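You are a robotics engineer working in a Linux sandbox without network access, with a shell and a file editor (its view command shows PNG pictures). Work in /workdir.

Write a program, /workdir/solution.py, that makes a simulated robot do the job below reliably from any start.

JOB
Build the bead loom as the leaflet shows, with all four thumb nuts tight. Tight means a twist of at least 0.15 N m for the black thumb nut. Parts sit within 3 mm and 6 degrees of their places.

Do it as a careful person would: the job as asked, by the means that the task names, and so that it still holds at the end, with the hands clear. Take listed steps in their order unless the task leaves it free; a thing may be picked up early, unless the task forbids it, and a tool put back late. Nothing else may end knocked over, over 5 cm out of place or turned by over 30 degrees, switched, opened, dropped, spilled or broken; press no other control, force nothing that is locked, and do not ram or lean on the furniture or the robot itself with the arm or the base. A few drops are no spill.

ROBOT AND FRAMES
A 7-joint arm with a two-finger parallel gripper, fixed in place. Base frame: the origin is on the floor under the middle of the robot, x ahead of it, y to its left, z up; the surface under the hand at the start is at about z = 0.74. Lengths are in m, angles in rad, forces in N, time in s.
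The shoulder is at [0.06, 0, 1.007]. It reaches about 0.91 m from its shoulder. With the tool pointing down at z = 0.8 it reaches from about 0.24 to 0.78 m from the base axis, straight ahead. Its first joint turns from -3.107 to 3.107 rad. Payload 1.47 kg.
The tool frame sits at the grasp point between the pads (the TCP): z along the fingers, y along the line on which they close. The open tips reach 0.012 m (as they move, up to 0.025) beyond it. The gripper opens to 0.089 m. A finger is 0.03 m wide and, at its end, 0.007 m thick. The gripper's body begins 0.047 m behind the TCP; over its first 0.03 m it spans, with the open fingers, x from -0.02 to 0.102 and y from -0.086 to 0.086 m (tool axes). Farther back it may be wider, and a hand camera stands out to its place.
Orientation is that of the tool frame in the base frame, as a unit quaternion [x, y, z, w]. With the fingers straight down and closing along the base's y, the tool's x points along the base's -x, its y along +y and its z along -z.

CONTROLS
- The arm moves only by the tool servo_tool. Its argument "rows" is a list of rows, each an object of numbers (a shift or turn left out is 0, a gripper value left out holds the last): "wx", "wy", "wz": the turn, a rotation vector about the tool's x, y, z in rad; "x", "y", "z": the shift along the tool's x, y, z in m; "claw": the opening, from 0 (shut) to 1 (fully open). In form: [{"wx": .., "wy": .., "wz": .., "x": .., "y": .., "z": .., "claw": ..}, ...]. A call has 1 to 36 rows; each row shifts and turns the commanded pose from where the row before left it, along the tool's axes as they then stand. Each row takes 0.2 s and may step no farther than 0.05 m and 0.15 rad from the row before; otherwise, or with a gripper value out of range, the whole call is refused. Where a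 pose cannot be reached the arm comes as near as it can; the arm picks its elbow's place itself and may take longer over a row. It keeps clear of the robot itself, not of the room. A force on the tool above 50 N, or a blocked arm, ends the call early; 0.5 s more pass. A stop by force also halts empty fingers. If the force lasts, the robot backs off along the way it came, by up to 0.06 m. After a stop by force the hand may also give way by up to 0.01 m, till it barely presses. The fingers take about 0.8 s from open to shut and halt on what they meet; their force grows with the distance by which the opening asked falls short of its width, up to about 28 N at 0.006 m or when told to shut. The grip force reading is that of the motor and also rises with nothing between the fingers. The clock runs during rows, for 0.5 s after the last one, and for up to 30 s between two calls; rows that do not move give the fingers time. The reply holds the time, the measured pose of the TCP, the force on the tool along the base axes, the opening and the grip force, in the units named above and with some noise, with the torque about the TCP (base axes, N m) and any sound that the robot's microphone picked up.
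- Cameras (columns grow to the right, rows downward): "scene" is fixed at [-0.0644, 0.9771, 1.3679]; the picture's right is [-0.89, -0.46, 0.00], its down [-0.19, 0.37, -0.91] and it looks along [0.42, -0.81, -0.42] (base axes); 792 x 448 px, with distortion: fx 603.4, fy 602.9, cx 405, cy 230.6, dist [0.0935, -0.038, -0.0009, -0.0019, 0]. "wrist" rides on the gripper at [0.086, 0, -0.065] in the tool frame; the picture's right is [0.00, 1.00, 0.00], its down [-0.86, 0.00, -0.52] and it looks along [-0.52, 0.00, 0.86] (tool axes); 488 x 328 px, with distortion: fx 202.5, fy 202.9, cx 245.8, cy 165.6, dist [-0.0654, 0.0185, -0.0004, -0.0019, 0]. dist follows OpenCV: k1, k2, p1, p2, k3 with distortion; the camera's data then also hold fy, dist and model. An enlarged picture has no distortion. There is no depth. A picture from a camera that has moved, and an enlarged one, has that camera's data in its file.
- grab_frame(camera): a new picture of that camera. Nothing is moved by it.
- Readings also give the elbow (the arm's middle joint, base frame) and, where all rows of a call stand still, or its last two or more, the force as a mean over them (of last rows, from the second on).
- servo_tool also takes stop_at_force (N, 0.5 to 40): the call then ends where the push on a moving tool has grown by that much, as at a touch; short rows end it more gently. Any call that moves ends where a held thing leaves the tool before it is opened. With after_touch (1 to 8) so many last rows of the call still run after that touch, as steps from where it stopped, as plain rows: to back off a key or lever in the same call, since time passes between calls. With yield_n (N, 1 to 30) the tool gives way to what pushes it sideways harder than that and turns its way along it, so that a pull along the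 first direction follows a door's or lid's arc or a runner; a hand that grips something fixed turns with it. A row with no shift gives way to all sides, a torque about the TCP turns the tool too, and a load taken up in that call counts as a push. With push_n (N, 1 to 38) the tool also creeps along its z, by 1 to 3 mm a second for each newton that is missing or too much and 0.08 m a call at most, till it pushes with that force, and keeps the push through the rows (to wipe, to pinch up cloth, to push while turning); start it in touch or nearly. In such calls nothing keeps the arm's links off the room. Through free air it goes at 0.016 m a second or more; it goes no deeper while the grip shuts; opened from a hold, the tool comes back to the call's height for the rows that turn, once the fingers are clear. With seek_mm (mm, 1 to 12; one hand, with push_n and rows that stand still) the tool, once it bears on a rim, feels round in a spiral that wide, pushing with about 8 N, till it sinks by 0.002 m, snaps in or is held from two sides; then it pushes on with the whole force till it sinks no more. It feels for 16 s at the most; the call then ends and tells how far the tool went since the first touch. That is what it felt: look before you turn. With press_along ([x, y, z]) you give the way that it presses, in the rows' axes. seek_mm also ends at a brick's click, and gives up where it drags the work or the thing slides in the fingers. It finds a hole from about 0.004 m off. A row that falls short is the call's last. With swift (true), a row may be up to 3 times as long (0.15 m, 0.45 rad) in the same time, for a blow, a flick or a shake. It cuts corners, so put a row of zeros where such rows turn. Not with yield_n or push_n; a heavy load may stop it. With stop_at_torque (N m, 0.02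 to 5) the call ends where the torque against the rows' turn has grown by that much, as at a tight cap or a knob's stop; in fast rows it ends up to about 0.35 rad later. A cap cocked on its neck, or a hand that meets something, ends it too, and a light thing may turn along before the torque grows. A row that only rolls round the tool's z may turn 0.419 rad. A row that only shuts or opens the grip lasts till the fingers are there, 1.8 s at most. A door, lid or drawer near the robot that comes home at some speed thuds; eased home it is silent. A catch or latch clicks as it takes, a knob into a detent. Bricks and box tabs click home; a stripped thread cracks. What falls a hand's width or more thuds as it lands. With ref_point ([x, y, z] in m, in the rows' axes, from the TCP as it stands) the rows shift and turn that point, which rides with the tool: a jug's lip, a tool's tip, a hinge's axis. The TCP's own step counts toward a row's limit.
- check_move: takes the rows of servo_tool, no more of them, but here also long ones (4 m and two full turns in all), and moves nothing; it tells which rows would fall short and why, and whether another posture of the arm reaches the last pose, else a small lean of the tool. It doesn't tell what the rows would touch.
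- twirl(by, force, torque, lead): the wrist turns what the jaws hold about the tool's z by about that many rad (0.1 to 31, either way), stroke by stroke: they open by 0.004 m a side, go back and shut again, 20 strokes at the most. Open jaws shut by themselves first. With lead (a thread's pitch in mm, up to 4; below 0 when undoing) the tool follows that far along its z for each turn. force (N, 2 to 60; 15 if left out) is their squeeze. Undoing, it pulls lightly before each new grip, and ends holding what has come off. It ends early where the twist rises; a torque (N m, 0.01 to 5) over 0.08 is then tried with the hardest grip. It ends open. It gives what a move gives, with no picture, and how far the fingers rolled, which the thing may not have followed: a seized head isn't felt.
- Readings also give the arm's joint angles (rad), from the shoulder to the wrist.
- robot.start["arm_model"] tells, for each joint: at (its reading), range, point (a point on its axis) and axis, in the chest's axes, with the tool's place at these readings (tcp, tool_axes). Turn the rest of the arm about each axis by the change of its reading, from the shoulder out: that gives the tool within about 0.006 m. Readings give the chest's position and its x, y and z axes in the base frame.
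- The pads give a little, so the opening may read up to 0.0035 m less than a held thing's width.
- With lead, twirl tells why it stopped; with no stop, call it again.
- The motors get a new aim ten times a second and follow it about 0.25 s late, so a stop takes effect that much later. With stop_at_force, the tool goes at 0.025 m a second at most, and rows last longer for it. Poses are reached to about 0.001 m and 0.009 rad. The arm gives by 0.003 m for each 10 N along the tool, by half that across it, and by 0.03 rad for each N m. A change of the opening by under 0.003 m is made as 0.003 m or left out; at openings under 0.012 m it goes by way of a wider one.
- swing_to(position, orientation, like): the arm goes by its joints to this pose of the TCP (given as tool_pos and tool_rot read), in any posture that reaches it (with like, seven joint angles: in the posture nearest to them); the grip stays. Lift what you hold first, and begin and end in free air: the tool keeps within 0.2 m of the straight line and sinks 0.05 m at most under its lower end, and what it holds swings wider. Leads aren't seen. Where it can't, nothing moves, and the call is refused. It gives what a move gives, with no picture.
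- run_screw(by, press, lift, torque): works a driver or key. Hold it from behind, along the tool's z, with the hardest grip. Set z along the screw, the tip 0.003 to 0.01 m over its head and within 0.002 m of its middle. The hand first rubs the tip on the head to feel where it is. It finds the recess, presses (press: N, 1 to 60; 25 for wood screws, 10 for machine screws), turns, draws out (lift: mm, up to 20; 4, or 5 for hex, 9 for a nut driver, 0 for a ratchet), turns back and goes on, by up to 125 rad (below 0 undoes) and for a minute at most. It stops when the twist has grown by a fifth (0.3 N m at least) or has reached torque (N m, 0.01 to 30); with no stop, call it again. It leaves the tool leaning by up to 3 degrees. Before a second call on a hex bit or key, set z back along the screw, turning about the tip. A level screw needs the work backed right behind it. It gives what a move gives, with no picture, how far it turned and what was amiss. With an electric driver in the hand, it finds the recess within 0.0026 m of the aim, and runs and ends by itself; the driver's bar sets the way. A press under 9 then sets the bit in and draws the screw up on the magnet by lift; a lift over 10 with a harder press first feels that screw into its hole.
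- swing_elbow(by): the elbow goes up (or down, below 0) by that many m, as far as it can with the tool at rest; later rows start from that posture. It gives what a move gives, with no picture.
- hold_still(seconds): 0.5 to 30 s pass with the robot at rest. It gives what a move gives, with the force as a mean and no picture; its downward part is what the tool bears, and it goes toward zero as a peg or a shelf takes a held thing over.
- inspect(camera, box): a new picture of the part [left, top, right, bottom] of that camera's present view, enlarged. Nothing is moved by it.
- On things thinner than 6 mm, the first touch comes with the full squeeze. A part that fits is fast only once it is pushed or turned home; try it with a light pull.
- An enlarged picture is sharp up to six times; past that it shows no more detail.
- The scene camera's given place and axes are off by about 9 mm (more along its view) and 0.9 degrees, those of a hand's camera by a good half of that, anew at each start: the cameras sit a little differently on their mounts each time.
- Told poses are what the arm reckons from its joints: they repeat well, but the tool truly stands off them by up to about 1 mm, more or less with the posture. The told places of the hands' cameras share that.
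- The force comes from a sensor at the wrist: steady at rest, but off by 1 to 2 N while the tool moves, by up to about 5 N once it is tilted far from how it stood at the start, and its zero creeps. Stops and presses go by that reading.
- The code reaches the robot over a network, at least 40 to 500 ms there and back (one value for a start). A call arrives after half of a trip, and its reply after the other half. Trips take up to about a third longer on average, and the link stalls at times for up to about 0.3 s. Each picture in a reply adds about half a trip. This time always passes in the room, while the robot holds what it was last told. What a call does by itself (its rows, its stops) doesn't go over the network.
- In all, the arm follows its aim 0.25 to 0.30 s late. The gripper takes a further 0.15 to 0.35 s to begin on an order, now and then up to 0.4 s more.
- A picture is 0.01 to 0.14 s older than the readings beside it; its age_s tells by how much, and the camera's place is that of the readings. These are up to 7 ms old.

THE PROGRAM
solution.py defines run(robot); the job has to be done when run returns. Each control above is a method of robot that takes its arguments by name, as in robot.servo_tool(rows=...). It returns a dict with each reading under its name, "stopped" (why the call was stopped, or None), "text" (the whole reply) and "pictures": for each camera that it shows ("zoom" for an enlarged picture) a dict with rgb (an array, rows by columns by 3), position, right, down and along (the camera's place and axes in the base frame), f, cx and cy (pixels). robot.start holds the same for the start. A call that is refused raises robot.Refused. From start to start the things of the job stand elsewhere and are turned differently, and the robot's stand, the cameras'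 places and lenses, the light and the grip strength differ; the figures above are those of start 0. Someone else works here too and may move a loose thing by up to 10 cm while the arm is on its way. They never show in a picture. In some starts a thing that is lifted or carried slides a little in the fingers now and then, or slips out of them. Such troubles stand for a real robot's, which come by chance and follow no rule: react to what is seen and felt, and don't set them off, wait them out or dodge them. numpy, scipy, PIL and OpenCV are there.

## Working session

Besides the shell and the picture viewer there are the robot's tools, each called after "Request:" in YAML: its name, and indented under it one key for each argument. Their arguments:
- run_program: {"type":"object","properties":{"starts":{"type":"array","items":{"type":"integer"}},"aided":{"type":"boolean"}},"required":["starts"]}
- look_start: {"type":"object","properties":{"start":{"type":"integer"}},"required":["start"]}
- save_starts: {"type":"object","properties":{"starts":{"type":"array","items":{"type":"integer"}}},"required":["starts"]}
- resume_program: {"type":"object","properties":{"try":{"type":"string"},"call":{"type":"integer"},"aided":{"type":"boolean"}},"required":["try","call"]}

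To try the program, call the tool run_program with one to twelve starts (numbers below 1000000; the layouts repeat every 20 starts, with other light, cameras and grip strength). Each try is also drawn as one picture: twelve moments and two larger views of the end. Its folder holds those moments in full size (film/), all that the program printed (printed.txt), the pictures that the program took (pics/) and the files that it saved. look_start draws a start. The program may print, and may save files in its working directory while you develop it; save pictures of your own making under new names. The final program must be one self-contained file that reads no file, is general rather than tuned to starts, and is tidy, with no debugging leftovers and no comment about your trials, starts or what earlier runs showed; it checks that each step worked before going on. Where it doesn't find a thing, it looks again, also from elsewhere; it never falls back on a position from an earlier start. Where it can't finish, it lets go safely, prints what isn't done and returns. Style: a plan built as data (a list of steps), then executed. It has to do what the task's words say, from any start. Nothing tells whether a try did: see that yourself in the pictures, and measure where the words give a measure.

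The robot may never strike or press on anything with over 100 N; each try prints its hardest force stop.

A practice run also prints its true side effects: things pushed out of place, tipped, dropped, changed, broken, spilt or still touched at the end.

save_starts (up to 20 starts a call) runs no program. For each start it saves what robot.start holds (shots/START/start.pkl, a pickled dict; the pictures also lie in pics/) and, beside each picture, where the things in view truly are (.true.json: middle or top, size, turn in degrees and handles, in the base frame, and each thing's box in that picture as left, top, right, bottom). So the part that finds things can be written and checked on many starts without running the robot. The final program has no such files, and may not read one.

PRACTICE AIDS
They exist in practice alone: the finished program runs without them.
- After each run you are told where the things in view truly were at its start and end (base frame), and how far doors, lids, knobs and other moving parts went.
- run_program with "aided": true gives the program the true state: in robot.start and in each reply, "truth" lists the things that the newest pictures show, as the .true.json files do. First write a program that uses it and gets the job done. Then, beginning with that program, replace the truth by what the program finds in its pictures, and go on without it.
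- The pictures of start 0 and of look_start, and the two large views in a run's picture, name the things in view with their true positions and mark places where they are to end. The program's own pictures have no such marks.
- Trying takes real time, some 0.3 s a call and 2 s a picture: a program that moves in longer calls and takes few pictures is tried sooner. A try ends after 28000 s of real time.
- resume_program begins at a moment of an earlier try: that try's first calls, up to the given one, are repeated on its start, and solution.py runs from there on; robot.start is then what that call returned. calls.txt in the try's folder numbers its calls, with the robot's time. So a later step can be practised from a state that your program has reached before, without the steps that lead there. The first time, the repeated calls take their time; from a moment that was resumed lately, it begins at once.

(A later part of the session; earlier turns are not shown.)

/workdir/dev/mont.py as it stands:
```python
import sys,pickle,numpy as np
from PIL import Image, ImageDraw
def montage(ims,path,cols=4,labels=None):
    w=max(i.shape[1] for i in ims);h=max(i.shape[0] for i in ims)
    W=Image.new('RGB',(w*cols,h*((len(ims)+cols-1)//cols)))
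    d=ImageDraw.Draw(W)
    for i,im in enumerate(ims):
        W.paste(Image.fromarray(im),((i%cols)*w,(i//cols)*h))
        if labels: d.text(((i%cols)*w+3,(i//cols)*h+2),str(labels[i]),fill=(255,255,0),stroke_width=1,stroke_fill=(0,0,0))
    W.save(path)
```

View /workdir/pics/m1.png

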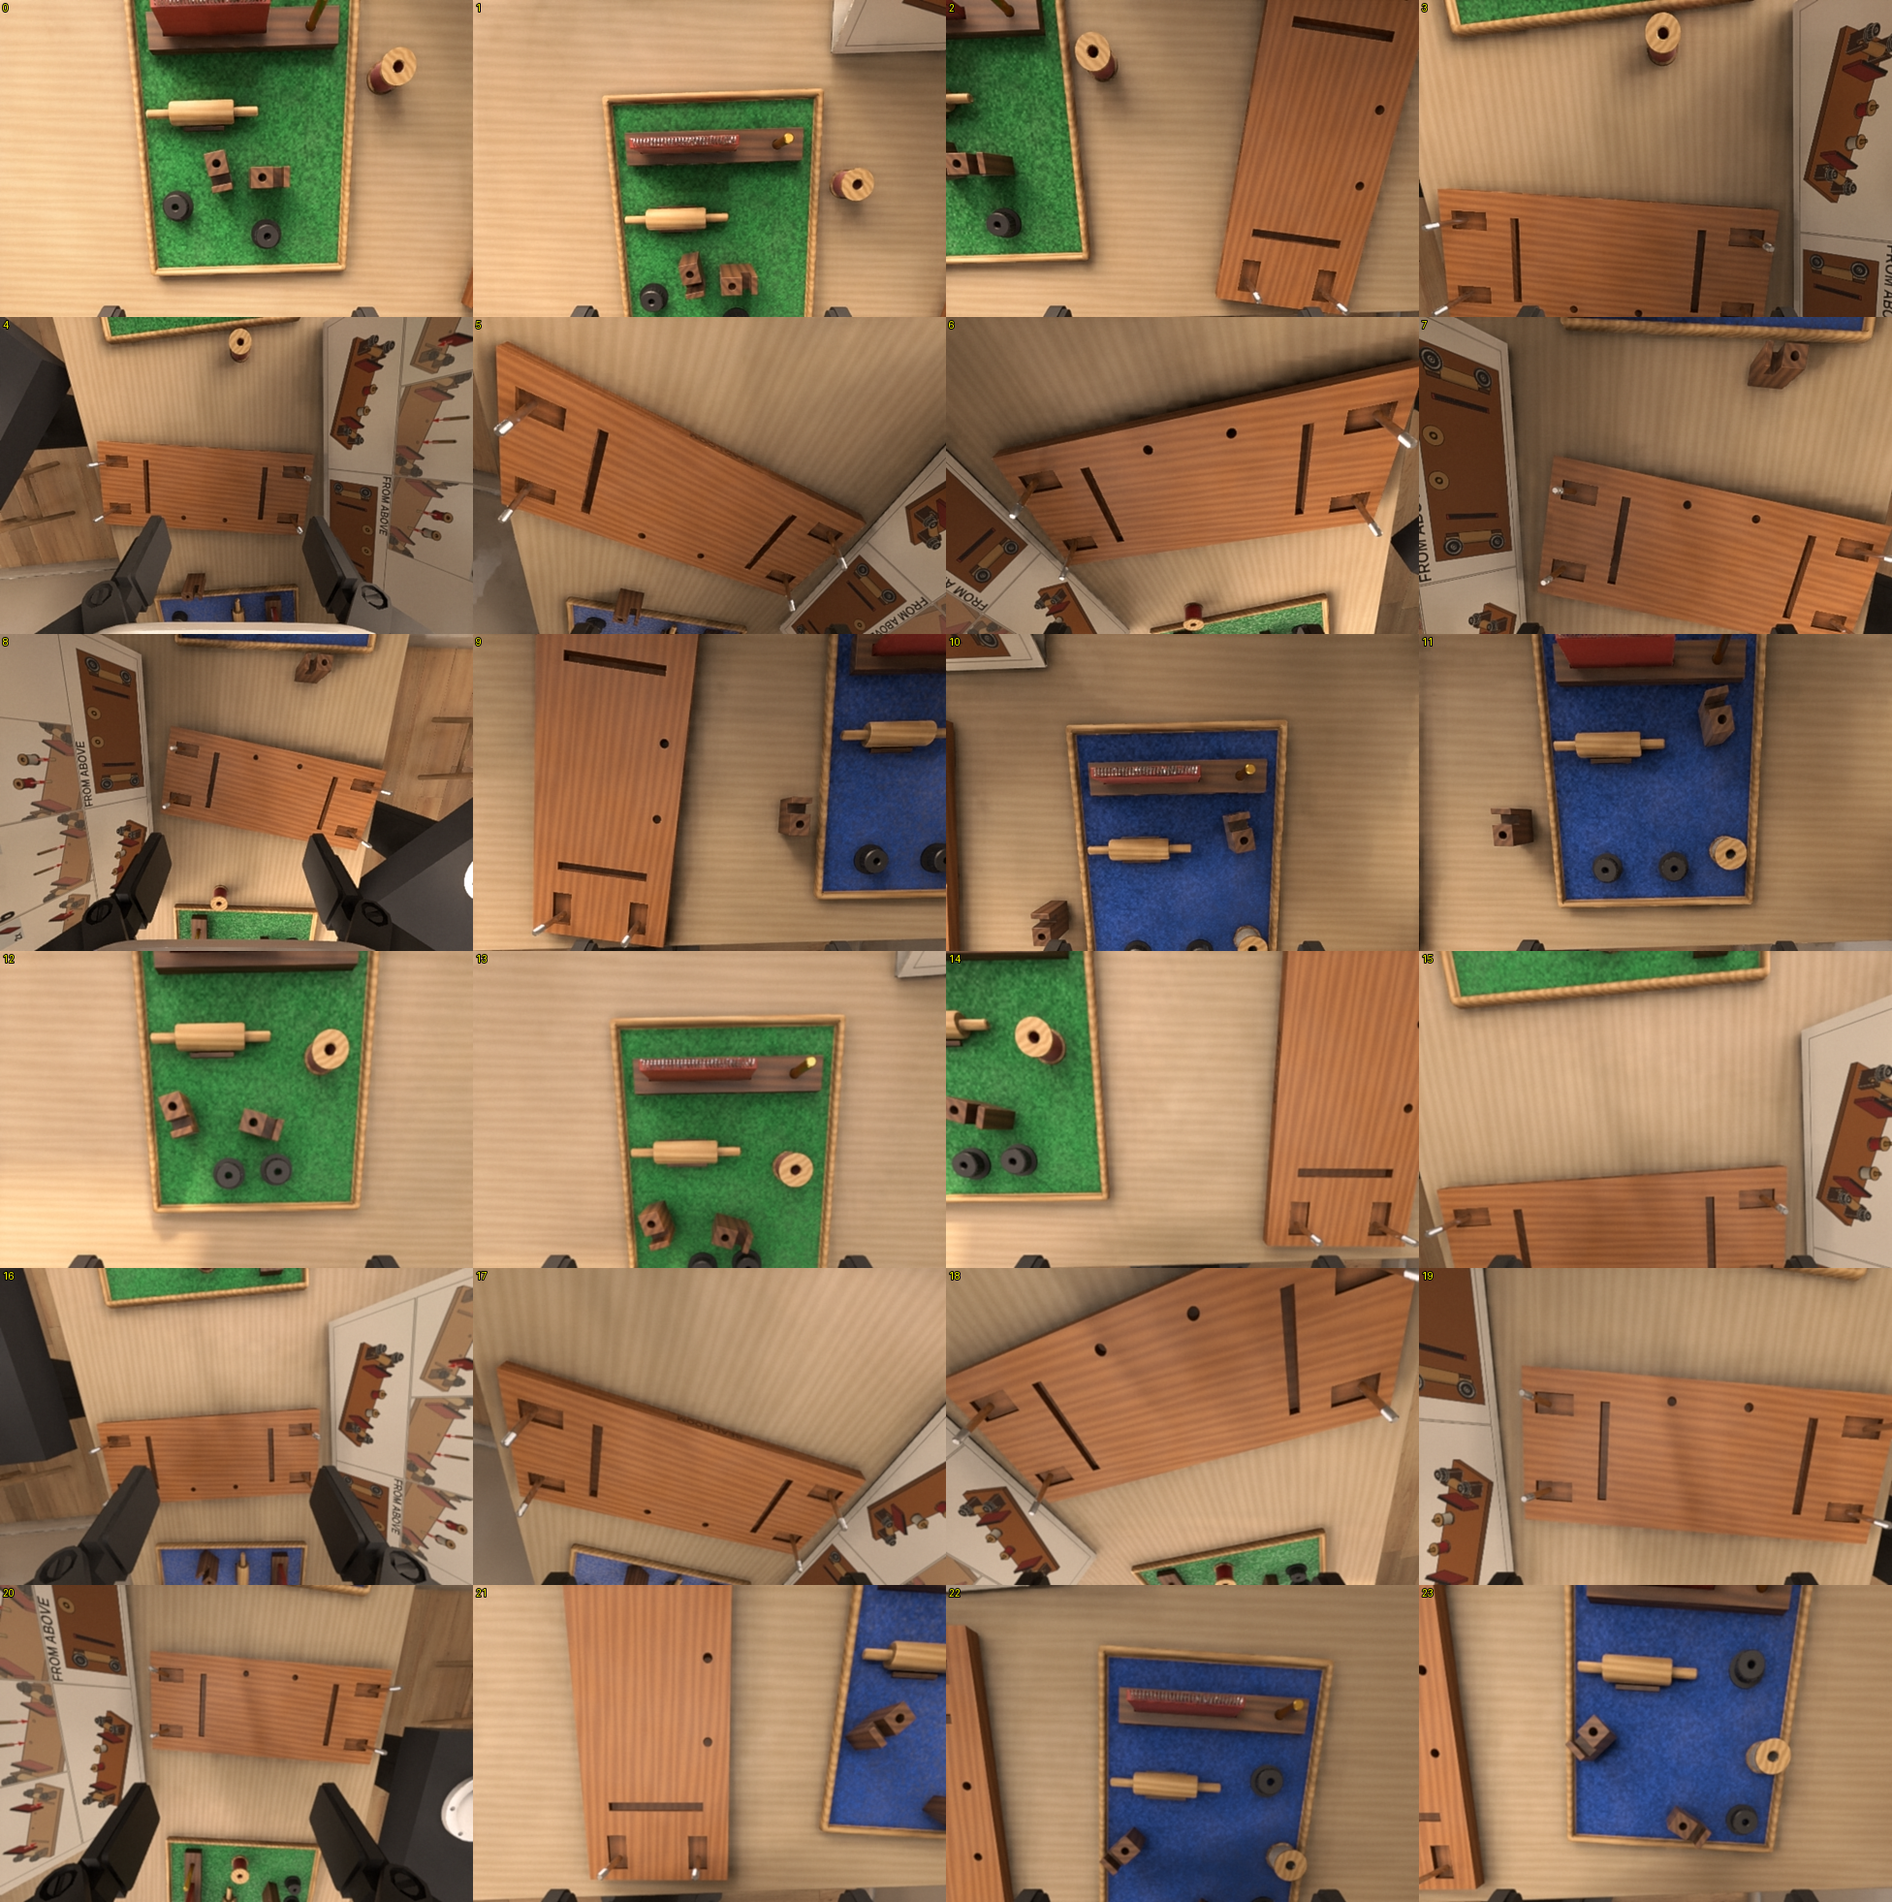

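```bash
cd /workdir; sed -i '/print(i,np.round/d' dev/e3.py; cat src/a_geometry.py src/c_arm.py dev/coarse.py dev/e3.py > solution.py
```

```text
(no output)
```

Request:
run_program:
  starts: [20,21,23,24,25,26,28,30,33,35,36,39]
  aided: true

```text
start 20: the program ran to its end; ended at 33 s after 23 calls; force stops 0; side effects: none; picture: runs/009_start20/film.png
truly, at the start (base frame, m): loom bed middle [0.526, -0.124, 0.773], turned -94.0 degrees; loom post middle [0.423, 0.25, 0.767], turned -90.0 degrees; loom post middle [0.366, 0.028, 0.762], turned -35.0 degrees; warp roller middle [0.484, 0.24, 0.755], turned -180.0 degrees; red warp comb middle [0.553, 0.225, 0.776], turned 0.0 degrees; reel pin middle [0.553, 0.14, 0.774], turned -90.0 degrees; red thread reel middle [0.426, 0.136, 0.76], turned -162.0 degrees; loom post middle [0.401, -0.415, 0.767], turned 170.0 degrees; loom post middle [0.415, -0.504, 0.767], turned -178.0 degrees; warp roller middle [0.485, -0.4, 0.755], turned -180.0 degrees; red warp comb middle [0.553, -0.415, 0.776], turned 0.0 degrees; reel pin middle [0.553, -0.5, 0.774], turned -90.0 degrees; white thread reel middle [0.358, -0.263, 0.755], turned -91.0 degrees; black thumb nut middle [0.38, 0.281, 0.753], turned -104.0 degrees; black thumb nut middle [0.366, 0.168, 0.753], turned 136.0 degrees; black thumb nut middle [0.357, -0.466, 0.753], turned -163.0 degrees
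truly, at the end (base frame, m): loom bed middle [0.526, -0.124, 0.773], turned -94.0 degrees; loom post middle [0.423, 0.25, 0.767], turned -90.0 degrees; loom post middle [0.366, 0.028, 0.762], turned -35.0 degrees; warp roller middle [0.484, 0.24, 0.755], turned -180.0 degrees; red warp comb middle [0.553, 0.225, 0.776], turned 0.0 degrees; reel pin middle [0.553, 0.14, 0.774], turned -90.0 degrees; red thread reel middle [0.426, 0.136, 0.76], turned -162.0 degrees; loom post middle [0.401, -0.415, 0.767], turned 170.0 degrees; loom post middle [0.415, -0.504, 0.767], turned -178.0 degrees; warp roller middle [0.485, -0.4, 0.755], turned -180.0 degrees; red warp comb middle [0.553, -0.415, 0.776], turned 0.0 degrees; reel pin middle [0.553, -0.5, 0.774], turned -90.0 degrees; white thread reel middle [0.358, -0.263, 0.755], turned -91.0 degrees; black thumb nut middle [0.38, 0.281, 0.753], turned -104.0 degrees; black thumb nut middle [0.366, 0.168, 0.753], turned 136.0 degrees; black thumb nut middle [0.357, -0.466, 0.753], turned -163.0 degrees

start 21: the program ran to its end; ended at 40 s after 23 calls; force stops 0; side effects: none; picture: runs/009_start21/film.png
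truly, at the start (base frame, m): loom bed middle [0.42, 0.319, 0.773], turned -38.0 degrees; loom post middle [0.11, 0.576, 0.767], turned -30.0 degrees; loom post middle [0.172, 0.497, 0.767], turned 135.0 degrees; warp roller middle [0.173, 0.583, 0.755], turned -135.0 degrees; red warp comb middle [0.232, 0.621, 0.776], turned 45.0 degrees; reel pin middle [0.292, 0.561, 0.774], turned -45.0 degrees; red thread reel middle [0.243, 0.511, 0.76], turned -45.0 degrees; loom post middle [0.571, 0.071, 0.767], turned -38.0 degrees; loom post middle [0.681, -0.002, 0.767], turned -107.0 degrees; warp roller middle [0.617, 0.113, 0.755], turned -128.0 degrees; red warp comb middle [0.671, 0.157, 0.776], turned 52.0 degrees; reel pin middle [0.738, 0.105, 0.774], turned -38.0 degrees; white thread reel middle [0.694, 0.066, 0.76], turned -80.0 degrees; black thumb nut middle [0.081, 0.537, 0.753], turned -165.0 degrees; black thumb nut middle [0.131, 0.456, 0.753], turned -45.0 degrees; black thumb nut middle [0.569, -0.017, 0.753], turned -8.0 degrees
truly, at the end (base frame, m): loom bed middle [0.42, 0.319, 0.773], turned -38.0 degrees; loom post middle [0.11, 0.576, 0.767], turned -30.0 degrees; loom post middle [0.172, 0.497, 0.767], turned 135.0 degrees; warp roller middle [0.173, 0.583, 0.755], turned -135.0 degrees; red warp comb middle [0.232, 0.621, 0.776], turned 45.0 degrees; reel pin middle [0.292, 0.561, 0.774], turned -45.0 degrees; red thread reel middle [0.243, 0.511, 0.76], turned -45.0 degrees; loom post middle [0.571, 0.071, 0.767], turned -38.0 degrees; loom post middle [0.681, -0.002, 0.767], turned -107.0 degrees; warp roller middle [0.617, 0.113, 0.755], turned -128.0 degrees; red warp comb middle [0.671, 0.157, 0.776], turned 52.0 degrees; reel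 pin middle [0.738, 0.105, 0.774], turned -38.0 degrees; white thread reel middle [0.694, 0.066, 0.76], turned -80.0 degrees; black thumb nut middle [0.081, 0.537, 0.753], turned -165.0 degrees; black thumb nut middle [0.131, 0.456, 0.753], turned -45.0 degrees; black thumb nut middle [0.569, -0.017, 0.753], turned -8.0 degrees

start 23: the program ran to its end; ended at 32 s after 23 calls; force stops 0; side effects: none; picture: runs/009_start23/film.png
truly, at the start (base frame, m): loom bed middle [0.467, 0.462, 0.773], turned -42.0 degrees; loom post middle [0.158, 0.653, 0.767], turned -45.0 degrees; loom post middle [0.207, 0.603, 0.767], turned 135.0 degrees; warp roller middle [0.208, 0.689, 0.755], turned -135.0 degrees; red warp comb middle [0.267, 0.727, 0.776], turned 45.0 degrees; reel pin middle [0.327, 0.667, 0.774], turned -45.0 degrees; red thread reel middle [0.233, 0.547, 0.76], turned 11.0 degrees; loom post middle [0.6, 0.181, 0.767], turned 133.0 degrees; loom post middle [0.702, 0.128, 0.767], turned -150.0 degrees; warp roller middle [0.654, 0.231, 0.755], turned -123.0 degrees; red warp comb middle [0.704, 0.28, 0.776], turned 57.0 degrees; reel pin middle [0.775, 0.234, 0.774], turned -33.0 degrees; white thread reel middle [0.737, 0.175, 0.76], turned -33.0 degrees; black thumb nut middle [0.117, 0.612, 0.753], turned -45.0 degrees; black thumb nut middle [0.166, 0.562, 0.753], turned -45.0 degrees; black thumb nut middle [0.512, 0.204, 0.748], turned -73.0 degrees
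truly, at the end (base frame, m): loom bed middle [0.467, 0.462, 0.773], turned -42.0 degrees; loom post middle [0.158, 0.653, 0.767], turned -45.0 degrees; loom post middle [0.207, 0.603, 0.767], turned 135.0 degrees; warp roller middle [0.208, 0.689, 0.755], turned -135.0 degrees; red warp comb middle [0.267, 0.727, 0.776], turned 45.0 degrees; reel pin middle [0.327, 0.667, 0.774], turned -45.0 degrees; red thread reel middle [0.233, 0.547, 0.76], turned 11.0 degrees; loom post middle [0.6, 0.181, 0.767], turned 133.0 degrees; loom post middle [0.702, 0.128, 0.767], turned -150.0 degrees; warp roller middle [0.654, 0.231, 0.755], turned -123.0 degrees; red warp comb middle [0.704, 0.28, 0.776], turned 57.0 degrees; reel pin middle [0.775, 0.234, 0.774], turned -33.0 degrees; white thread reel middle [0.737, 0.175, 0.76], turned -33.0 degrees; black thumb nut middle [0.117, 0.612, 0.753], turned -45.0 degrees; black thumb nut middle [0.166, 0.562, 0.753], turned -45.0 degrees; black thumb nut middle [0.512, 0.204, 0.748], turned -73.0 degrees

start 24: the program ran to its end; ended at 32 s after 23 calls; force stops 0; side effects: none; picture: runs/009_start24/film.png
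truly, at the start (base frame, m): loom bed middle [0.339, 0.351, 0.773], turned -94.0 degrees; loom post middle [0.077, 0.589, 0.767], turned -44.0 degrees; loom post middle [0.166, 0.642, 0.767], turned -27.0 degrees; warp roller middle [0.127, 0.626, 0.755], turned -134.0 degrees; red warp comb middle [0.185, 0.665, 0.776], turned 46.0 degrees; reel pin middle [0.247, 0.606, 0.774], turned -44.0 degrees; red thread reel middle [0.173, 0.514, 0.76], turned 133.0 degrees; loom post middle [0.547, 0.095, 0.767], turned -161.0 degrees; loom post middle [0.452, 0.118, 0.762], turned 64.0 degrees; warp roller middle [0.59, 0.158, 0.755], turned -131.0 degrees; red warp comb middle [0.647, 0.2, 0.776], turned 49.0 degrees; reel pin middle [0.711, 0.145, 0.774], turned -41.0 degrees; white thread reel middle [0.497, 0.057, 0.76], turned 178.0 degrees; black thumb nut middle [0.024, 0.56, 0.753], turned -65.0 degrees; black thumb nut middle [0.097, 0.495, 0.753], turned 71.0 degrees; black thumb nut middle [0.634, 0.027, 0.753], turned -84.0 degrees
truly, at the end (base frame, m): loom bed middle [0.339, 0.351, 0.773], turned -94.0 degrees; loom post middle [0.077, 0.589, 0.767], turned -44.0 degrees; loom post middle [0.166, 0.642, 0.767], turned -27.0 degrees; warp roller middle [0.127, 0.626, 0.755], turned -134.0 degrees; red warp comb middle [0.185, 0.665, 0.776], turned 46.0 degrees; reel pin middle [0.247, 0.606, 0.774], turned -44.0 degrees; red thread reel middle [0.173, 0.514, 0.76], turned 133.0 degrees; loom post middle [0.547, 0.095, 0.767], turned -161.0 degrees; loom post middle [0.452, 0.118, 0.762], turned 64.0 degrees; warp roller middle [0.59, 0.158, 0.755], turned -131.0 degrees; red warp comb middle [0.647, 0.2, 0.776], turned 49.0 degrees; reel pin middle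 [0.711, 0.145, 0.774], turned -41.0 degrees; white thread reel middle [0.497, 0.057, 0.76], turned 178.0 degrees; black thumb nut middle [0.024, 0.56, 0.753], turned -65.0 degrees; black thumb nut middle [0.097, 0.495, 0.753], turned 71.0 degrees; black thumb nut middle [0.634, 0.027, 0.753], turned -84.0 degrees

start 25: the program ran to its end; ended at 31 s after 23 calls; force stops 0; side effects: none; picture: runs/009_start25/film.png
truly, at the start (base frame, m): loom bed middle [0.548, 0.283, 0.773], turned -58.0 degrees; loom post middle [0.43, 0.47, 0.762], turned 71.0 degrees; loom post middle [0.278, 0.462, 0.767], turned 135.0 degrees; warp roller middle [0.279, 0.548, 0.755], turned -135.0 degrees; red warp comb middle [0.338, 0.585, 0.776], turned 45.0 degrees; reel pin middle [0.398, 0.525, 0.774], turned -45.0 degrees; red thread reel middle [0.286, 0.395, 0.76], turned 127.0 degrees; loom post middle [0.648, 0.049, 0.767], turned 42.0 degrees; loom post middle [0.732, -0.016, 0.767], turned 141.0 degrees; warp roller middle [0.724, 0.07, 0.755], turned -129.0 degrees; red warp comb middle [0.778, 0.114, 0.776], turned 51.0 degrees; reel pin middle [0.845, 0.061, 0.774], turned -39.0 degrees; white thread reel middle [0.801, 0.006, 0.76], turned -39.0 degrees; black thumb nut middle [0.223, 0.487, 0.753], turned 0.0 degrees; black thumb nut middle [0.237, 0.421, 0.753], turned -45.0 degrees; black thumb nut middle [0.641, -0.017, 0.753], turned -39.0 degrees
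truly, at the end (base frame, m): loom bed middle [0.548, 0.283, 0.773], turned -58.0 degrees; loom post middle [0.43, 0.47, 0.762], turned 71.0 degrees; loom post middle [0.278, 0.462, 0.767], turned 135.0 degrees; warp roller middle [0.279, 0.548, 0.755], turned -135.0 degrees; red warp comb middle [0.338, 0.585, 0.776], turned 45.0 degrees; reel pin middle [0.398, 0.525, 0.774], turned -45.0 degrees; red thread reel middle [0.286, 0.395, 0.76], turned 127.0 degrees; loom post middle [0.648, 0.049, 0.767], turned 42.0 degrees; loom post middle [0.732, -0.016, 0.767], turned 141.0 degrees; warp roller middle [0.724, 0.07, 0.755], turned -129.0 degrees; red warp comb middle [0.778, 0.114, 0.776], turned 51.0 degrees; reel pin middle [0.845, 0.061, 0.774], turned -39.0 degrees; white thread reel middle [0.801, 0.006, 0.76], turned -39.0 degrees; black thumb nut middle [0.223, 0.487, 0.753], turned 0.0 degrees; black thumb nut middle [0.237, 0.421, 0.753], turned -45.0 degrees; black thumb nut middle [0.641, -0.017, 0.753], turned -39.0 degrees

start 26: the program ran to its end; ended at 39 s after 23 calls; force stops 0; side effects: none; picture: runs/009_start26/film.png
truly, at the start (base frame, m): loom bed middle [0.385, 0.304, 0.773], turned 96.0 degrees; loom post middle [0.12, 0.55, 0.767], turned -48.0 degrees; loom post middle [0.167, 0.498, 0.767], turned 132.0 degrees; warp roller middle [0.173, 0.583, 0.755], turned -138.0 degrees; red warp comb middle [0.234, 0.618, 0.776], turned 42.0 degrees; reel pin middle [0.291, 0.554, 0.774], turned -48.0 degrees; red thread reel middle [0.238, 0.508, 0.76], turned -48.0 degrees; loom post middle [0.562, 0.098, 0.767], turned 134.0 degrees; loom post middle [0.612, 0.039, 0.767], turned 122.0 degrees; warp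 roller middle [0.632, 0.122, 0.755], turned -148.0 degrees; red warp comb middle [0.699, 0.146, 0.776], turned 32.0 degrees; reel pin middle [0.744, 0.074, 0.774], turned -58.0 degrees; white thread reel middle [0.664, 0.039, 0.76], turned -40.0 degrees; black thumb nut middle [0.077, 0.512, 0.753], turned -48.0 degrees; black thumb nut middle [0.124, 0.459, 0.753], turned -48.0 degrees; black thumb nut middle [0.535, 0.041, 0.753], turned 13.0 degrees
truly, at the end (base frame, m): loom bed middle [0.385, 0.304, 0.773], turned 96.0 degrees; loom post middle [0.12, 0.55, 0.767], turned -48.0 degrees; loom post middle [0.167, 0.498, 0.767], turned 132.0 degrees; warp roller middle [0.173, 0.583, 0.755], turned -138.0 degrees; red warp comb middle [0.234, 0.618, 0.776], turned 42.0 degrees; reel pin middle [0.291, 0.554, 0.774], turned -48.0 degrees; red thread reel middle [0.238, 0.508, 0.76], turned -48.0 degrees; loom post middle [0.562, 0.098, 0.767], turned 134.0 degrees; loom post middle [0.612, 0.039, 0.767], turned 122.0 degrees; warp roller middle [0.632, 0.122, 0.755], turned -148.0 degrees; red warp comb middle [0.699, 0.146, 0.776], turned 32.0 degrees; reel pin middle [0.744, 0.074, 0.774], turned -58.0 degrees; white thread reel middle [0.664, 0.039, 0.76], turned -40.0 degrees; black thumb nut middle [0.077, 0.512, 0.753], turned -48.0 degrees; black thumb nut middle [0.124, 0.459, 0.753], turned -48.0 degrees; black thumb nut middle [0.535, 0.041, 0.753], turned 13.0 degrees

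start 28: the program ran to its end; ended at 31 s after 23 calls; force stops 0; side effects: none; picture: runs/009_start28/film.png
truly, at the start (base frame, m): loom bed middle [0.498, 0.255, 0.773], turned -118.0 degrees; loom post middle [0.182, 0.541, 0.767], turned -84.0 degrees; loom post middle [0.233, 0.513, 0.767], turned 132.0 degrees; warp roller middle [0.238, 0.599, 0.755], turned -138.0 degrees; red warp comb middle [0.298, 0.634, 0.776], turned 42.0 degrees; reel pin middle [0.356, 0.572, 0.774], turned -48.0 degrees; red thread reel middle [0.363, 0.374, 0.755], turned 143.0 degrees; loom post middle [0.671, 0.213, 0.762], turned -131.0 degrees; loom post middle [0.605, 0.027, 0.767], turned -59.0 degrees; warp roller middle [0.693, 0.108, 0.755], turned -137.0 degrees; red warp comb middle [0.753, 0.144, 0.776], turned 43.0 degrees; reel pin middle [0.811, 0.082, 0.774], turned -47.0 degrees; white thread reel middle [0.789, 0.045, 0.76], turned -134.0 degrees; black thumb nut middle [0.419, 0.504, 0.748], turned -168.0 degrees; black thumb nut middle [0.19, 0.474, 0.753], turned -48.0 degrees; black thumb nut middle [0.699, -0.053, 0.753], turned 55.0 degrees
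truly, at the end (base frame, m): loom bed middle [0.498, 0.255, 0.773], turned -118.0 degrees; loom post middle [0.182, 0.541, 0.767], turned -84.0 degrees; loom post middle [0.233, 0.513, 0.767], turned 132.0 degrees; warp roller middle [0.238, 0.599, 0.755], turned -138.0 degrees; red warp comb middle [0.298, 0.634, 0.776], turned 42.0 degrees; reel pin middle [0.356, 0.572, 0.774], turned -48.0 degrees; red thread reel middle [0.363, 0.374, 0.755], turned 143.0 degrees; loom post middle [0.671, 0.213, 0.762], turned -131.0 degrees; loom post middle [0.605, 0.027, 0.767], turned -59.0 degrees; warp roller middle [0.693, 0.108, 0.755], turned -137.0 degrees; red warp comb middle [0.753, 0.144, 0.776], turned 43.0 degrees; reel pin middle [0.811, 0.082, 0.774], turned -47.0 degrees; white thread reel middle [0.789, 0.045, 0.76], turned -134.0 degrees; black thumb nut middle [0.419, 0.504, 0.748], turned -168.0 degrees; black thumb nut middle [0.19, 0.474, 0.753], turned -48.0 degrees; black thumb nut middle [0.699, -0.053, 0.753], turned 55.0 degrees

start 30: the program ran to its end; ended at 36 s after 23 calls; force stops 0; side effects: none; picture: runs/009_start30/film.png
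truly, at the start (base frame, m): loom bed middle [0.504, -0.107, 0.773], turned 96.0 degrees; loom post middle [0.429, 0.259, 0.767], turned 92.0 degrees; loom post middle [0.418, 0.17, 0.767], turned 91.0 degrees; warp roller middle [0.478, 0.231, 0.755], turned -179.0 degrees; red warp comb middle [0.547, 0.217, 0.776], turned 1.0 degrees; reel pin middle [0.548, 0.132, 0.774], turned -89.0 degrees; red thread reel middle [0.484, 0.109, 0.76], turned 120.0 degrees; loom post middle [0.425, -0.399, 0.767], turned -97.0 degrees; loom post middle [0.364, -0.282, 0.762], turned -23.0 degrees; warp roller middle [0.484, -0.417, 0.755], turned 173.0 degrees; red warp comb middle [0.551, -0.44, 0.776], turned -7.0 degrees; reel pin middle [0.54, -0.524, 0.774], turned -97.0 degrees; white thread reel middle [0.42, -0.461, 0.76], turned -5.0 degrees; black thumb nut middle [0.38, 0.266, 0.753], turned 133.0 degrees; black thumb nut middle [0.375, 0.19, 0.753], turned 164.0 degrees; black thumb nut middle [0.354, -0.361, 0.753], turned -65.0 degrees
truly, at the end (base frame, m): loom bed middle [0.504, -0.107, 0.773], turned 96.0 degrees; loom post middle [0.429, 0.259, 0.767], turned 92.0 degrees; loom post middle [0.418, 0.17, 0.767], turned 91.0 degrees; warp roller middle [0.478, 0.231, 0.755], turned -179.0 degrees; red warp comb middle [0.547, 0.217, 0.776], turned 1.0 degrees; reel pin middle [0.548, 0.132, 0.774], turned -89.0 degrees; red thread reel middle [0.484, 0.109, 0.76], turned 120.0 degrees; loom post middle [0.425, -0.399, 0.767], turned -97.0 degrees; loom post middle [0.364, -0.282, 0.762], turned -23.0 degrees; warp roller middle [0.484, -0.417, 0.755], turned 173.0 degrees; red warp comb middle [0.551, -0.44, 0.776], turned -7.0 degrees; reel pin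 middle [0.54, -0.524, 0.774], turned -97.0 degrees; white thread reel middle [0.42, -0.461, 0.76], turned -5.0 degrees; black thumb nut middle [0.38, 0.266, 0.753], turned 133.0 degrees; black thumb nut middle [0.375, 0.19, 0.753], turned 164.0 degrees; black thumb nut middle [0.354, -0.361, 0.753], turned -65.0 degrees

start 33: the program ran to its end; ended at 30 s after 23 calls; force stops 0; side effects: none; picture: runs/009_start33/film.png
truly, at the start (base frame, m): loom bed middle [0.555, 0.381, 0.773], turned -37.0 degrees; loom post middle [0.326, 0.405, 0.762], turned -64.0 degrees; loom post middle [0.275, 0.544, 0.767], turned 135.0 degrees; warp roller middle [0.275, 0.63, 0.755], turned -135.0 degrees; red warp comb middle [0.334, 0.668, 0.776], turned 45.0 degrees; reel pin middle [0.394, 0.608, 0.774], turned -45.0 degrees; red thread reel middle [0.311, 0.504, 0.76], turned 18.0 degrees; loom post middle [0.662, 0.084, 0.767], turned -175.0 degrees; loom post middle [0.693, 0.047, 0.767], turned -11.0 degrees; warp roller middle [0.722, 0.16, 0.755], turned -135.0 degrees; red warp comb middle [0.782, 0.197, 0.776], turned 45.0 degrees; reel pin middle [0.841, 0.137, 0.774], turned -45.0 degrees; white thread reel middle [0.81, 0.074, 0.76], turned 139.0 degrees; black thumb nut middle [0.184, 0.552, 0.753], turned -45.0 degrees; black thumb nut middle [0.234, 0.502, 0.753], turned -45.0 degrees; black thumb nut middle [0.548, 0.147, 0.748], turned -134.0 degrees
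truly, at the end (base frame, m): loom bed middle [0.555, 0.381, 0.773], turned -37.0 degrees; loom post middle [0.326, 0.405, 0.762], turned -64.0 degrees; loom post middle [0.275, 0.544, 0.767], turned 135.0 degrees; warp roller middle [0.275, 0.63, 0.755], turned -135.0 degrees; red warp comb middle [0.334, 0.668, 0.776], turned 45.0 degrees; reel pin middle [0.394, 0.608, 0.774], turned -45.0 degrees; red thread reel middle [0.311, 0.504, 0.76], turned 18.0 degrees; loom post middle [0.662, 0.084, 0.767], turned -175.0 degrees; loom post middle [0.693, 0.047, 0.767], turned -11.0 degrees; warp roller middle [0.722, 0.16, 0.755], turned -135.0 degrees; red warp comb middle [0.782, 0.197, 0.776], turned 45.0 degrees; reel pin middle [0.841, 0.137, 0.774], turned -45.0 degrees; white thread reel middle [0.81, 0.074, 0.76], turned 139.0 degrees; black thumb nut middle [0.184, 0.552, 0.753], turned -45.0 degrees; black thumb nut middle [0.234, 0.502, 0.753], turned -45.0 degrees; black thumb nut middle [0.548, 0.147, 0.748], turned -134.0 degrees

start 35: the program ran to its end; ended at 35 s after 23 calls; force stops 0; side effects: none; picture: runs/009_start35/film.png
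truly, at the start (base frame, m): loom bed middle [0.461, -0.022, 0.773], turned -95.0 degrees; loom post middle [0.421, 0.331, 0.767], turned 114.0 degrees; loom post middle [0.426, 0.271, 0.767], turned 86.0 degrees; warp roller middle [0.492, 0.326, 0.755], turned 176.0 degrees; red warp comb middle [0.559, 0.306, 0.776], turned -4.0 degrees; reel pin middle [0.553, 0.221, 0.774], turned -94.0 degrees; red thread reel middle [0.51, 0.23, 0.76], turned -115.0 degrees; loom post middle [0.422, -0.281, 0.767], turned 166.0 degrees; loom post middle [0.406, -0.406, 0.767], turned -141.0 degrees; warp roller middle [0.475, -0.302, 0.755], turned -180.0 degrees; red warp comb middle [0.544, -0.317, 0.776], turned 0.0 degrees; reel pin middle [0.544, -0.402, 0.774], turned -90.0 degrees; white thread reel middle [0.346, -0.411, 0.76], turned 99.0 degrees; black thumb nut middle [0.373, 0.344, 0.753], turned -94.0 degrees; black thumb nut middle [0.368, 0.275, 0.753], turned -94.0 degrees; black thumb nut middle [0.346, -0.265, 0.753], turned -58.0 degrees
truly, at the end (base frame, m): loom bed middle [0.461, -0.022, 0.773], turned -95.0 degrees; loom post middle [0.421, 0.331, 0.767], turned 114.0 degrees; loom post middle [0.426, 0.271, 0.767], turned 86.0 degrees; warp roller middle [0.492, 0.326, 0.755], turned 176.0 degrees; red warp comb middle [0.559, 0.306, 0.776], turned -4.0 degrees; reel pin middle [0.553, 0.221, 0.774], turned -94.0 degrees; red thread reel middle [0.51, 0.23, 0.76], turned -115.0 degrees; loom post middle [0.422, -0.281, 0.767], turned 166.0 degrees; loom post middle [0.406, -0.406, 0.767], turned -141.0 degrees; warp roller middle [0.475, -0.302, 0.755], turned -180.0 degrees; red warp comb middle [0.544, -0.317, 0.776], turned 0.0 degrees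; reel pin middle [0.544, -0.402, 0.774], turned -90.0 degrees; white thread reel middle [0.346, -0.411, 0.76], turned 99.0 degrees; black thumb nut middle [0.373, 0.344, 0.753], turned -94.0 degrees; black thumb nut middle [0.368, 0.275, 0.753], turned -94.0 degrees; black thumb nut middle [0.346, -0.265, 0.753], turned -58.0 degrees

start 36: the program ran to its end; ended at 40 s after 23 calls; force stops 0; side effects: none; picture: runs/009_start36/film.png
truly, at the start (base frame, m): loom bed middle [0.511, -0.176, 0.773], turned -99.0 degrees; loom post middle [0.37, 0.004, 0.762], turned 155.0 degrees; loom post middle [0.533, 0.029, 0.762], turned 170.0 degrees; warp roller middle [0.477, 0.202, 0.755], turned 179.0 degrees; red warp comb middle [0.546, 0.186, 0.776], turned -1.0 degrees; reel pin middle [0.545, 0.101, 0.774], turned -91.0 degrees; red thread reel middle [0.475, 0.102, 0.76], turned -91.0 degrees; loom post middle [0.418, -0.44, 0.767], turned -91.0 degrees; loom post middle [0.488, -0.565, 0.767], turned 169.0 degrees; warp roller middle [0.48, -0.451, 0.755], turned 179.0 degrees; red warp comb middle [0.548, -0.468, 0.776], turned -1.0 degrees; reel pin middle [0.546, -0.553, 0.774], turned -91.0 degrees; white thread reel middle [0.436, -0.573, 0.76], turned 125.0 degrees; black thumb nut middle [0.38, 0.211, 0.753], turned 165.0 degrees; black thumb nut middle [0.371, 0.155, 0.753], turned -81.0 degrees; black thumb nut middle [0.372, -0.492, 0.753], turned -70.0 degrees
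truly, at the end (base frame, m): loom bed middle [0.511, -0.176, 0.773], turned -99.0 degrees; loom post middle [0.37, 0.004, 0.762], turned 155.0 degrees; loom post middle [0.533, 0.029, 0.762], turned 170.0 degrees; warp roller middle [0.477, 0.202, 0.755], turned 179.0 degrees; red warp comb middle [0.546, 0.186, 0.776], turned -1.0 degrees; reel pin middle [0.545, 0.101, 0.774], turned -91.0 degrees; red thread reel middle [0.475, 0.102, 0.76], turned -91.0 degrees; loom post middle [0.418, -0.44, 0.767], turned -91.0 degrees; loom post middle [0.488, -0.565, 0.767], turned 169.0 degrees; warp roller middle [0.48, -0.451, 0.755], turned 179.0 degrees; red warp comb middle [0.548, -0.468, 0.776], turned -1.0 degrees; reel pin middle [0.546, -0.553, 0.774], turned -91.0 degrees; white thread reel middle [0.436, -0.573, 0.76], turned 125.0 degrees; black thumb nut middle [0.38, 0.211, 0.753], turned 165.0 degrees; black thumb nut middle [0.371, 0.155, 0.753], turned -81.0 degrees; black thumb nut middle [0.372, -0.492, 0.753], turned -70.0 degrees

start 39: the program ran to its end; ended at 34 s after 23 calls; force stops 0; side effects: none; picture: runs/009_start39/film.png
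truly, at the start (base frame, m): loom bed middle [0.46, 0.221, 0.773], turned 173.0 degrees; loom post middle [0.196, 0.482, 0.767], turned -48.0 degrees; loom post middle [0.252, 0.445, 0.767], turned -153.0 degrees; warp roller middle [0.248, 0.515, 0.755], turned -138.0 degrees; red warp comb middle [0.31, 0.55, 0.776], turned 42.0 degrees; reel pin middle [0.366, 0.486, 0.774], turned -48.0 degrees; red thread reel middle [0.298, 0.405, 0.76], turned 53.0 degrees; loom post middle [0.63, 0.023, 0.767], turned -52.0 degrees; loom post middle [0.56, -0.007, 0.767], turned -50.0 degrees; warp roller middle [0.685, 0.053, 0.755], turned -142.0 degrees; red warp comb middle [0.748, 0.083, 0.776], turned 38.0 degrees; reel pin middle [0.8, 0.016, 0.774], turned -52.0 degrees; white thread reel middle [0.745, -0.027, 0.76], turned -52.0 degrees; black thumb nut middle [0.153, 0.443, 0.753], turned -48.0 degrees; black thumb nut middle [0.221, 0.373, 0.753], turned 123.0 degrees; black thumb nut middle [0.695, -0.086, 0.753], turned 62.0 degrees
truly, at the end (base frame, m): loom bed middle [0.46, 0.221, 0.773], turned 173.0 degrees; loom post middle [0.196, 0.482, 0.767], turned -48.0 degrees; loom post middle [0.252, 0.445, 0.767], turned -153.0 degrees; warp roller middle [0.248, 0.515, 0.755], turned -138.0 degrees; red warp comb middle [0.31, 0.55, 0.776], turned 42.0 degrees; reel pin middle [0.366, 0.486, 0.774], turned -48.0 degrees; red thread reel middle [0.298, 0.405, 0.76], turned 53.0 degrees; loom post middle [0.63, 0.023, 0.767], turned -52.0 degrees; loom post middle [0.56, -0.007, 0.767], turned -50.0 degrees; warp roller middle [0.685, 0.053, 0.755], turned -142.0 degrees; red warp comb middle [0.748, 0.083, 0.776], turned 38.0 degrees; reel pin middle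 [0.8, 0.016, 0.774], turned -52.0 degrees; white thread reel middle [0.745, -0.027, 0.76], turned -52.0 degrees; black thumb nut middle [0.153, 0.443, 0.753], turned -48.0 degrees; black thumb nut middle [0.221, 0.373, 0.753], turned 123.0 degrees; black thumb nut middle [0.695, -0.086, 0.753], turned 62.0 degrees
```

```bash
cd /workdir; python3 - <<'E'
import sys,glob; sys.path.insert(0,'dev')
from mont import *
import cv2
ims=[];lab=[]
for f in sorted(glob.glob('runs/00[89]_start*/log.pkl')):
    L=pickle.load(open(f,'rb'))['log']
    ims.append(cv2.resize(L[0]['pic']['rgb'][:,130:700],None,fx=.85,fy=.85,interpolation=cv2.INTER_AREA)); lab.append(f[9:-8])
montage(ims,'pics/m1.png',4,lab)
E
```

```text
(no output)
```

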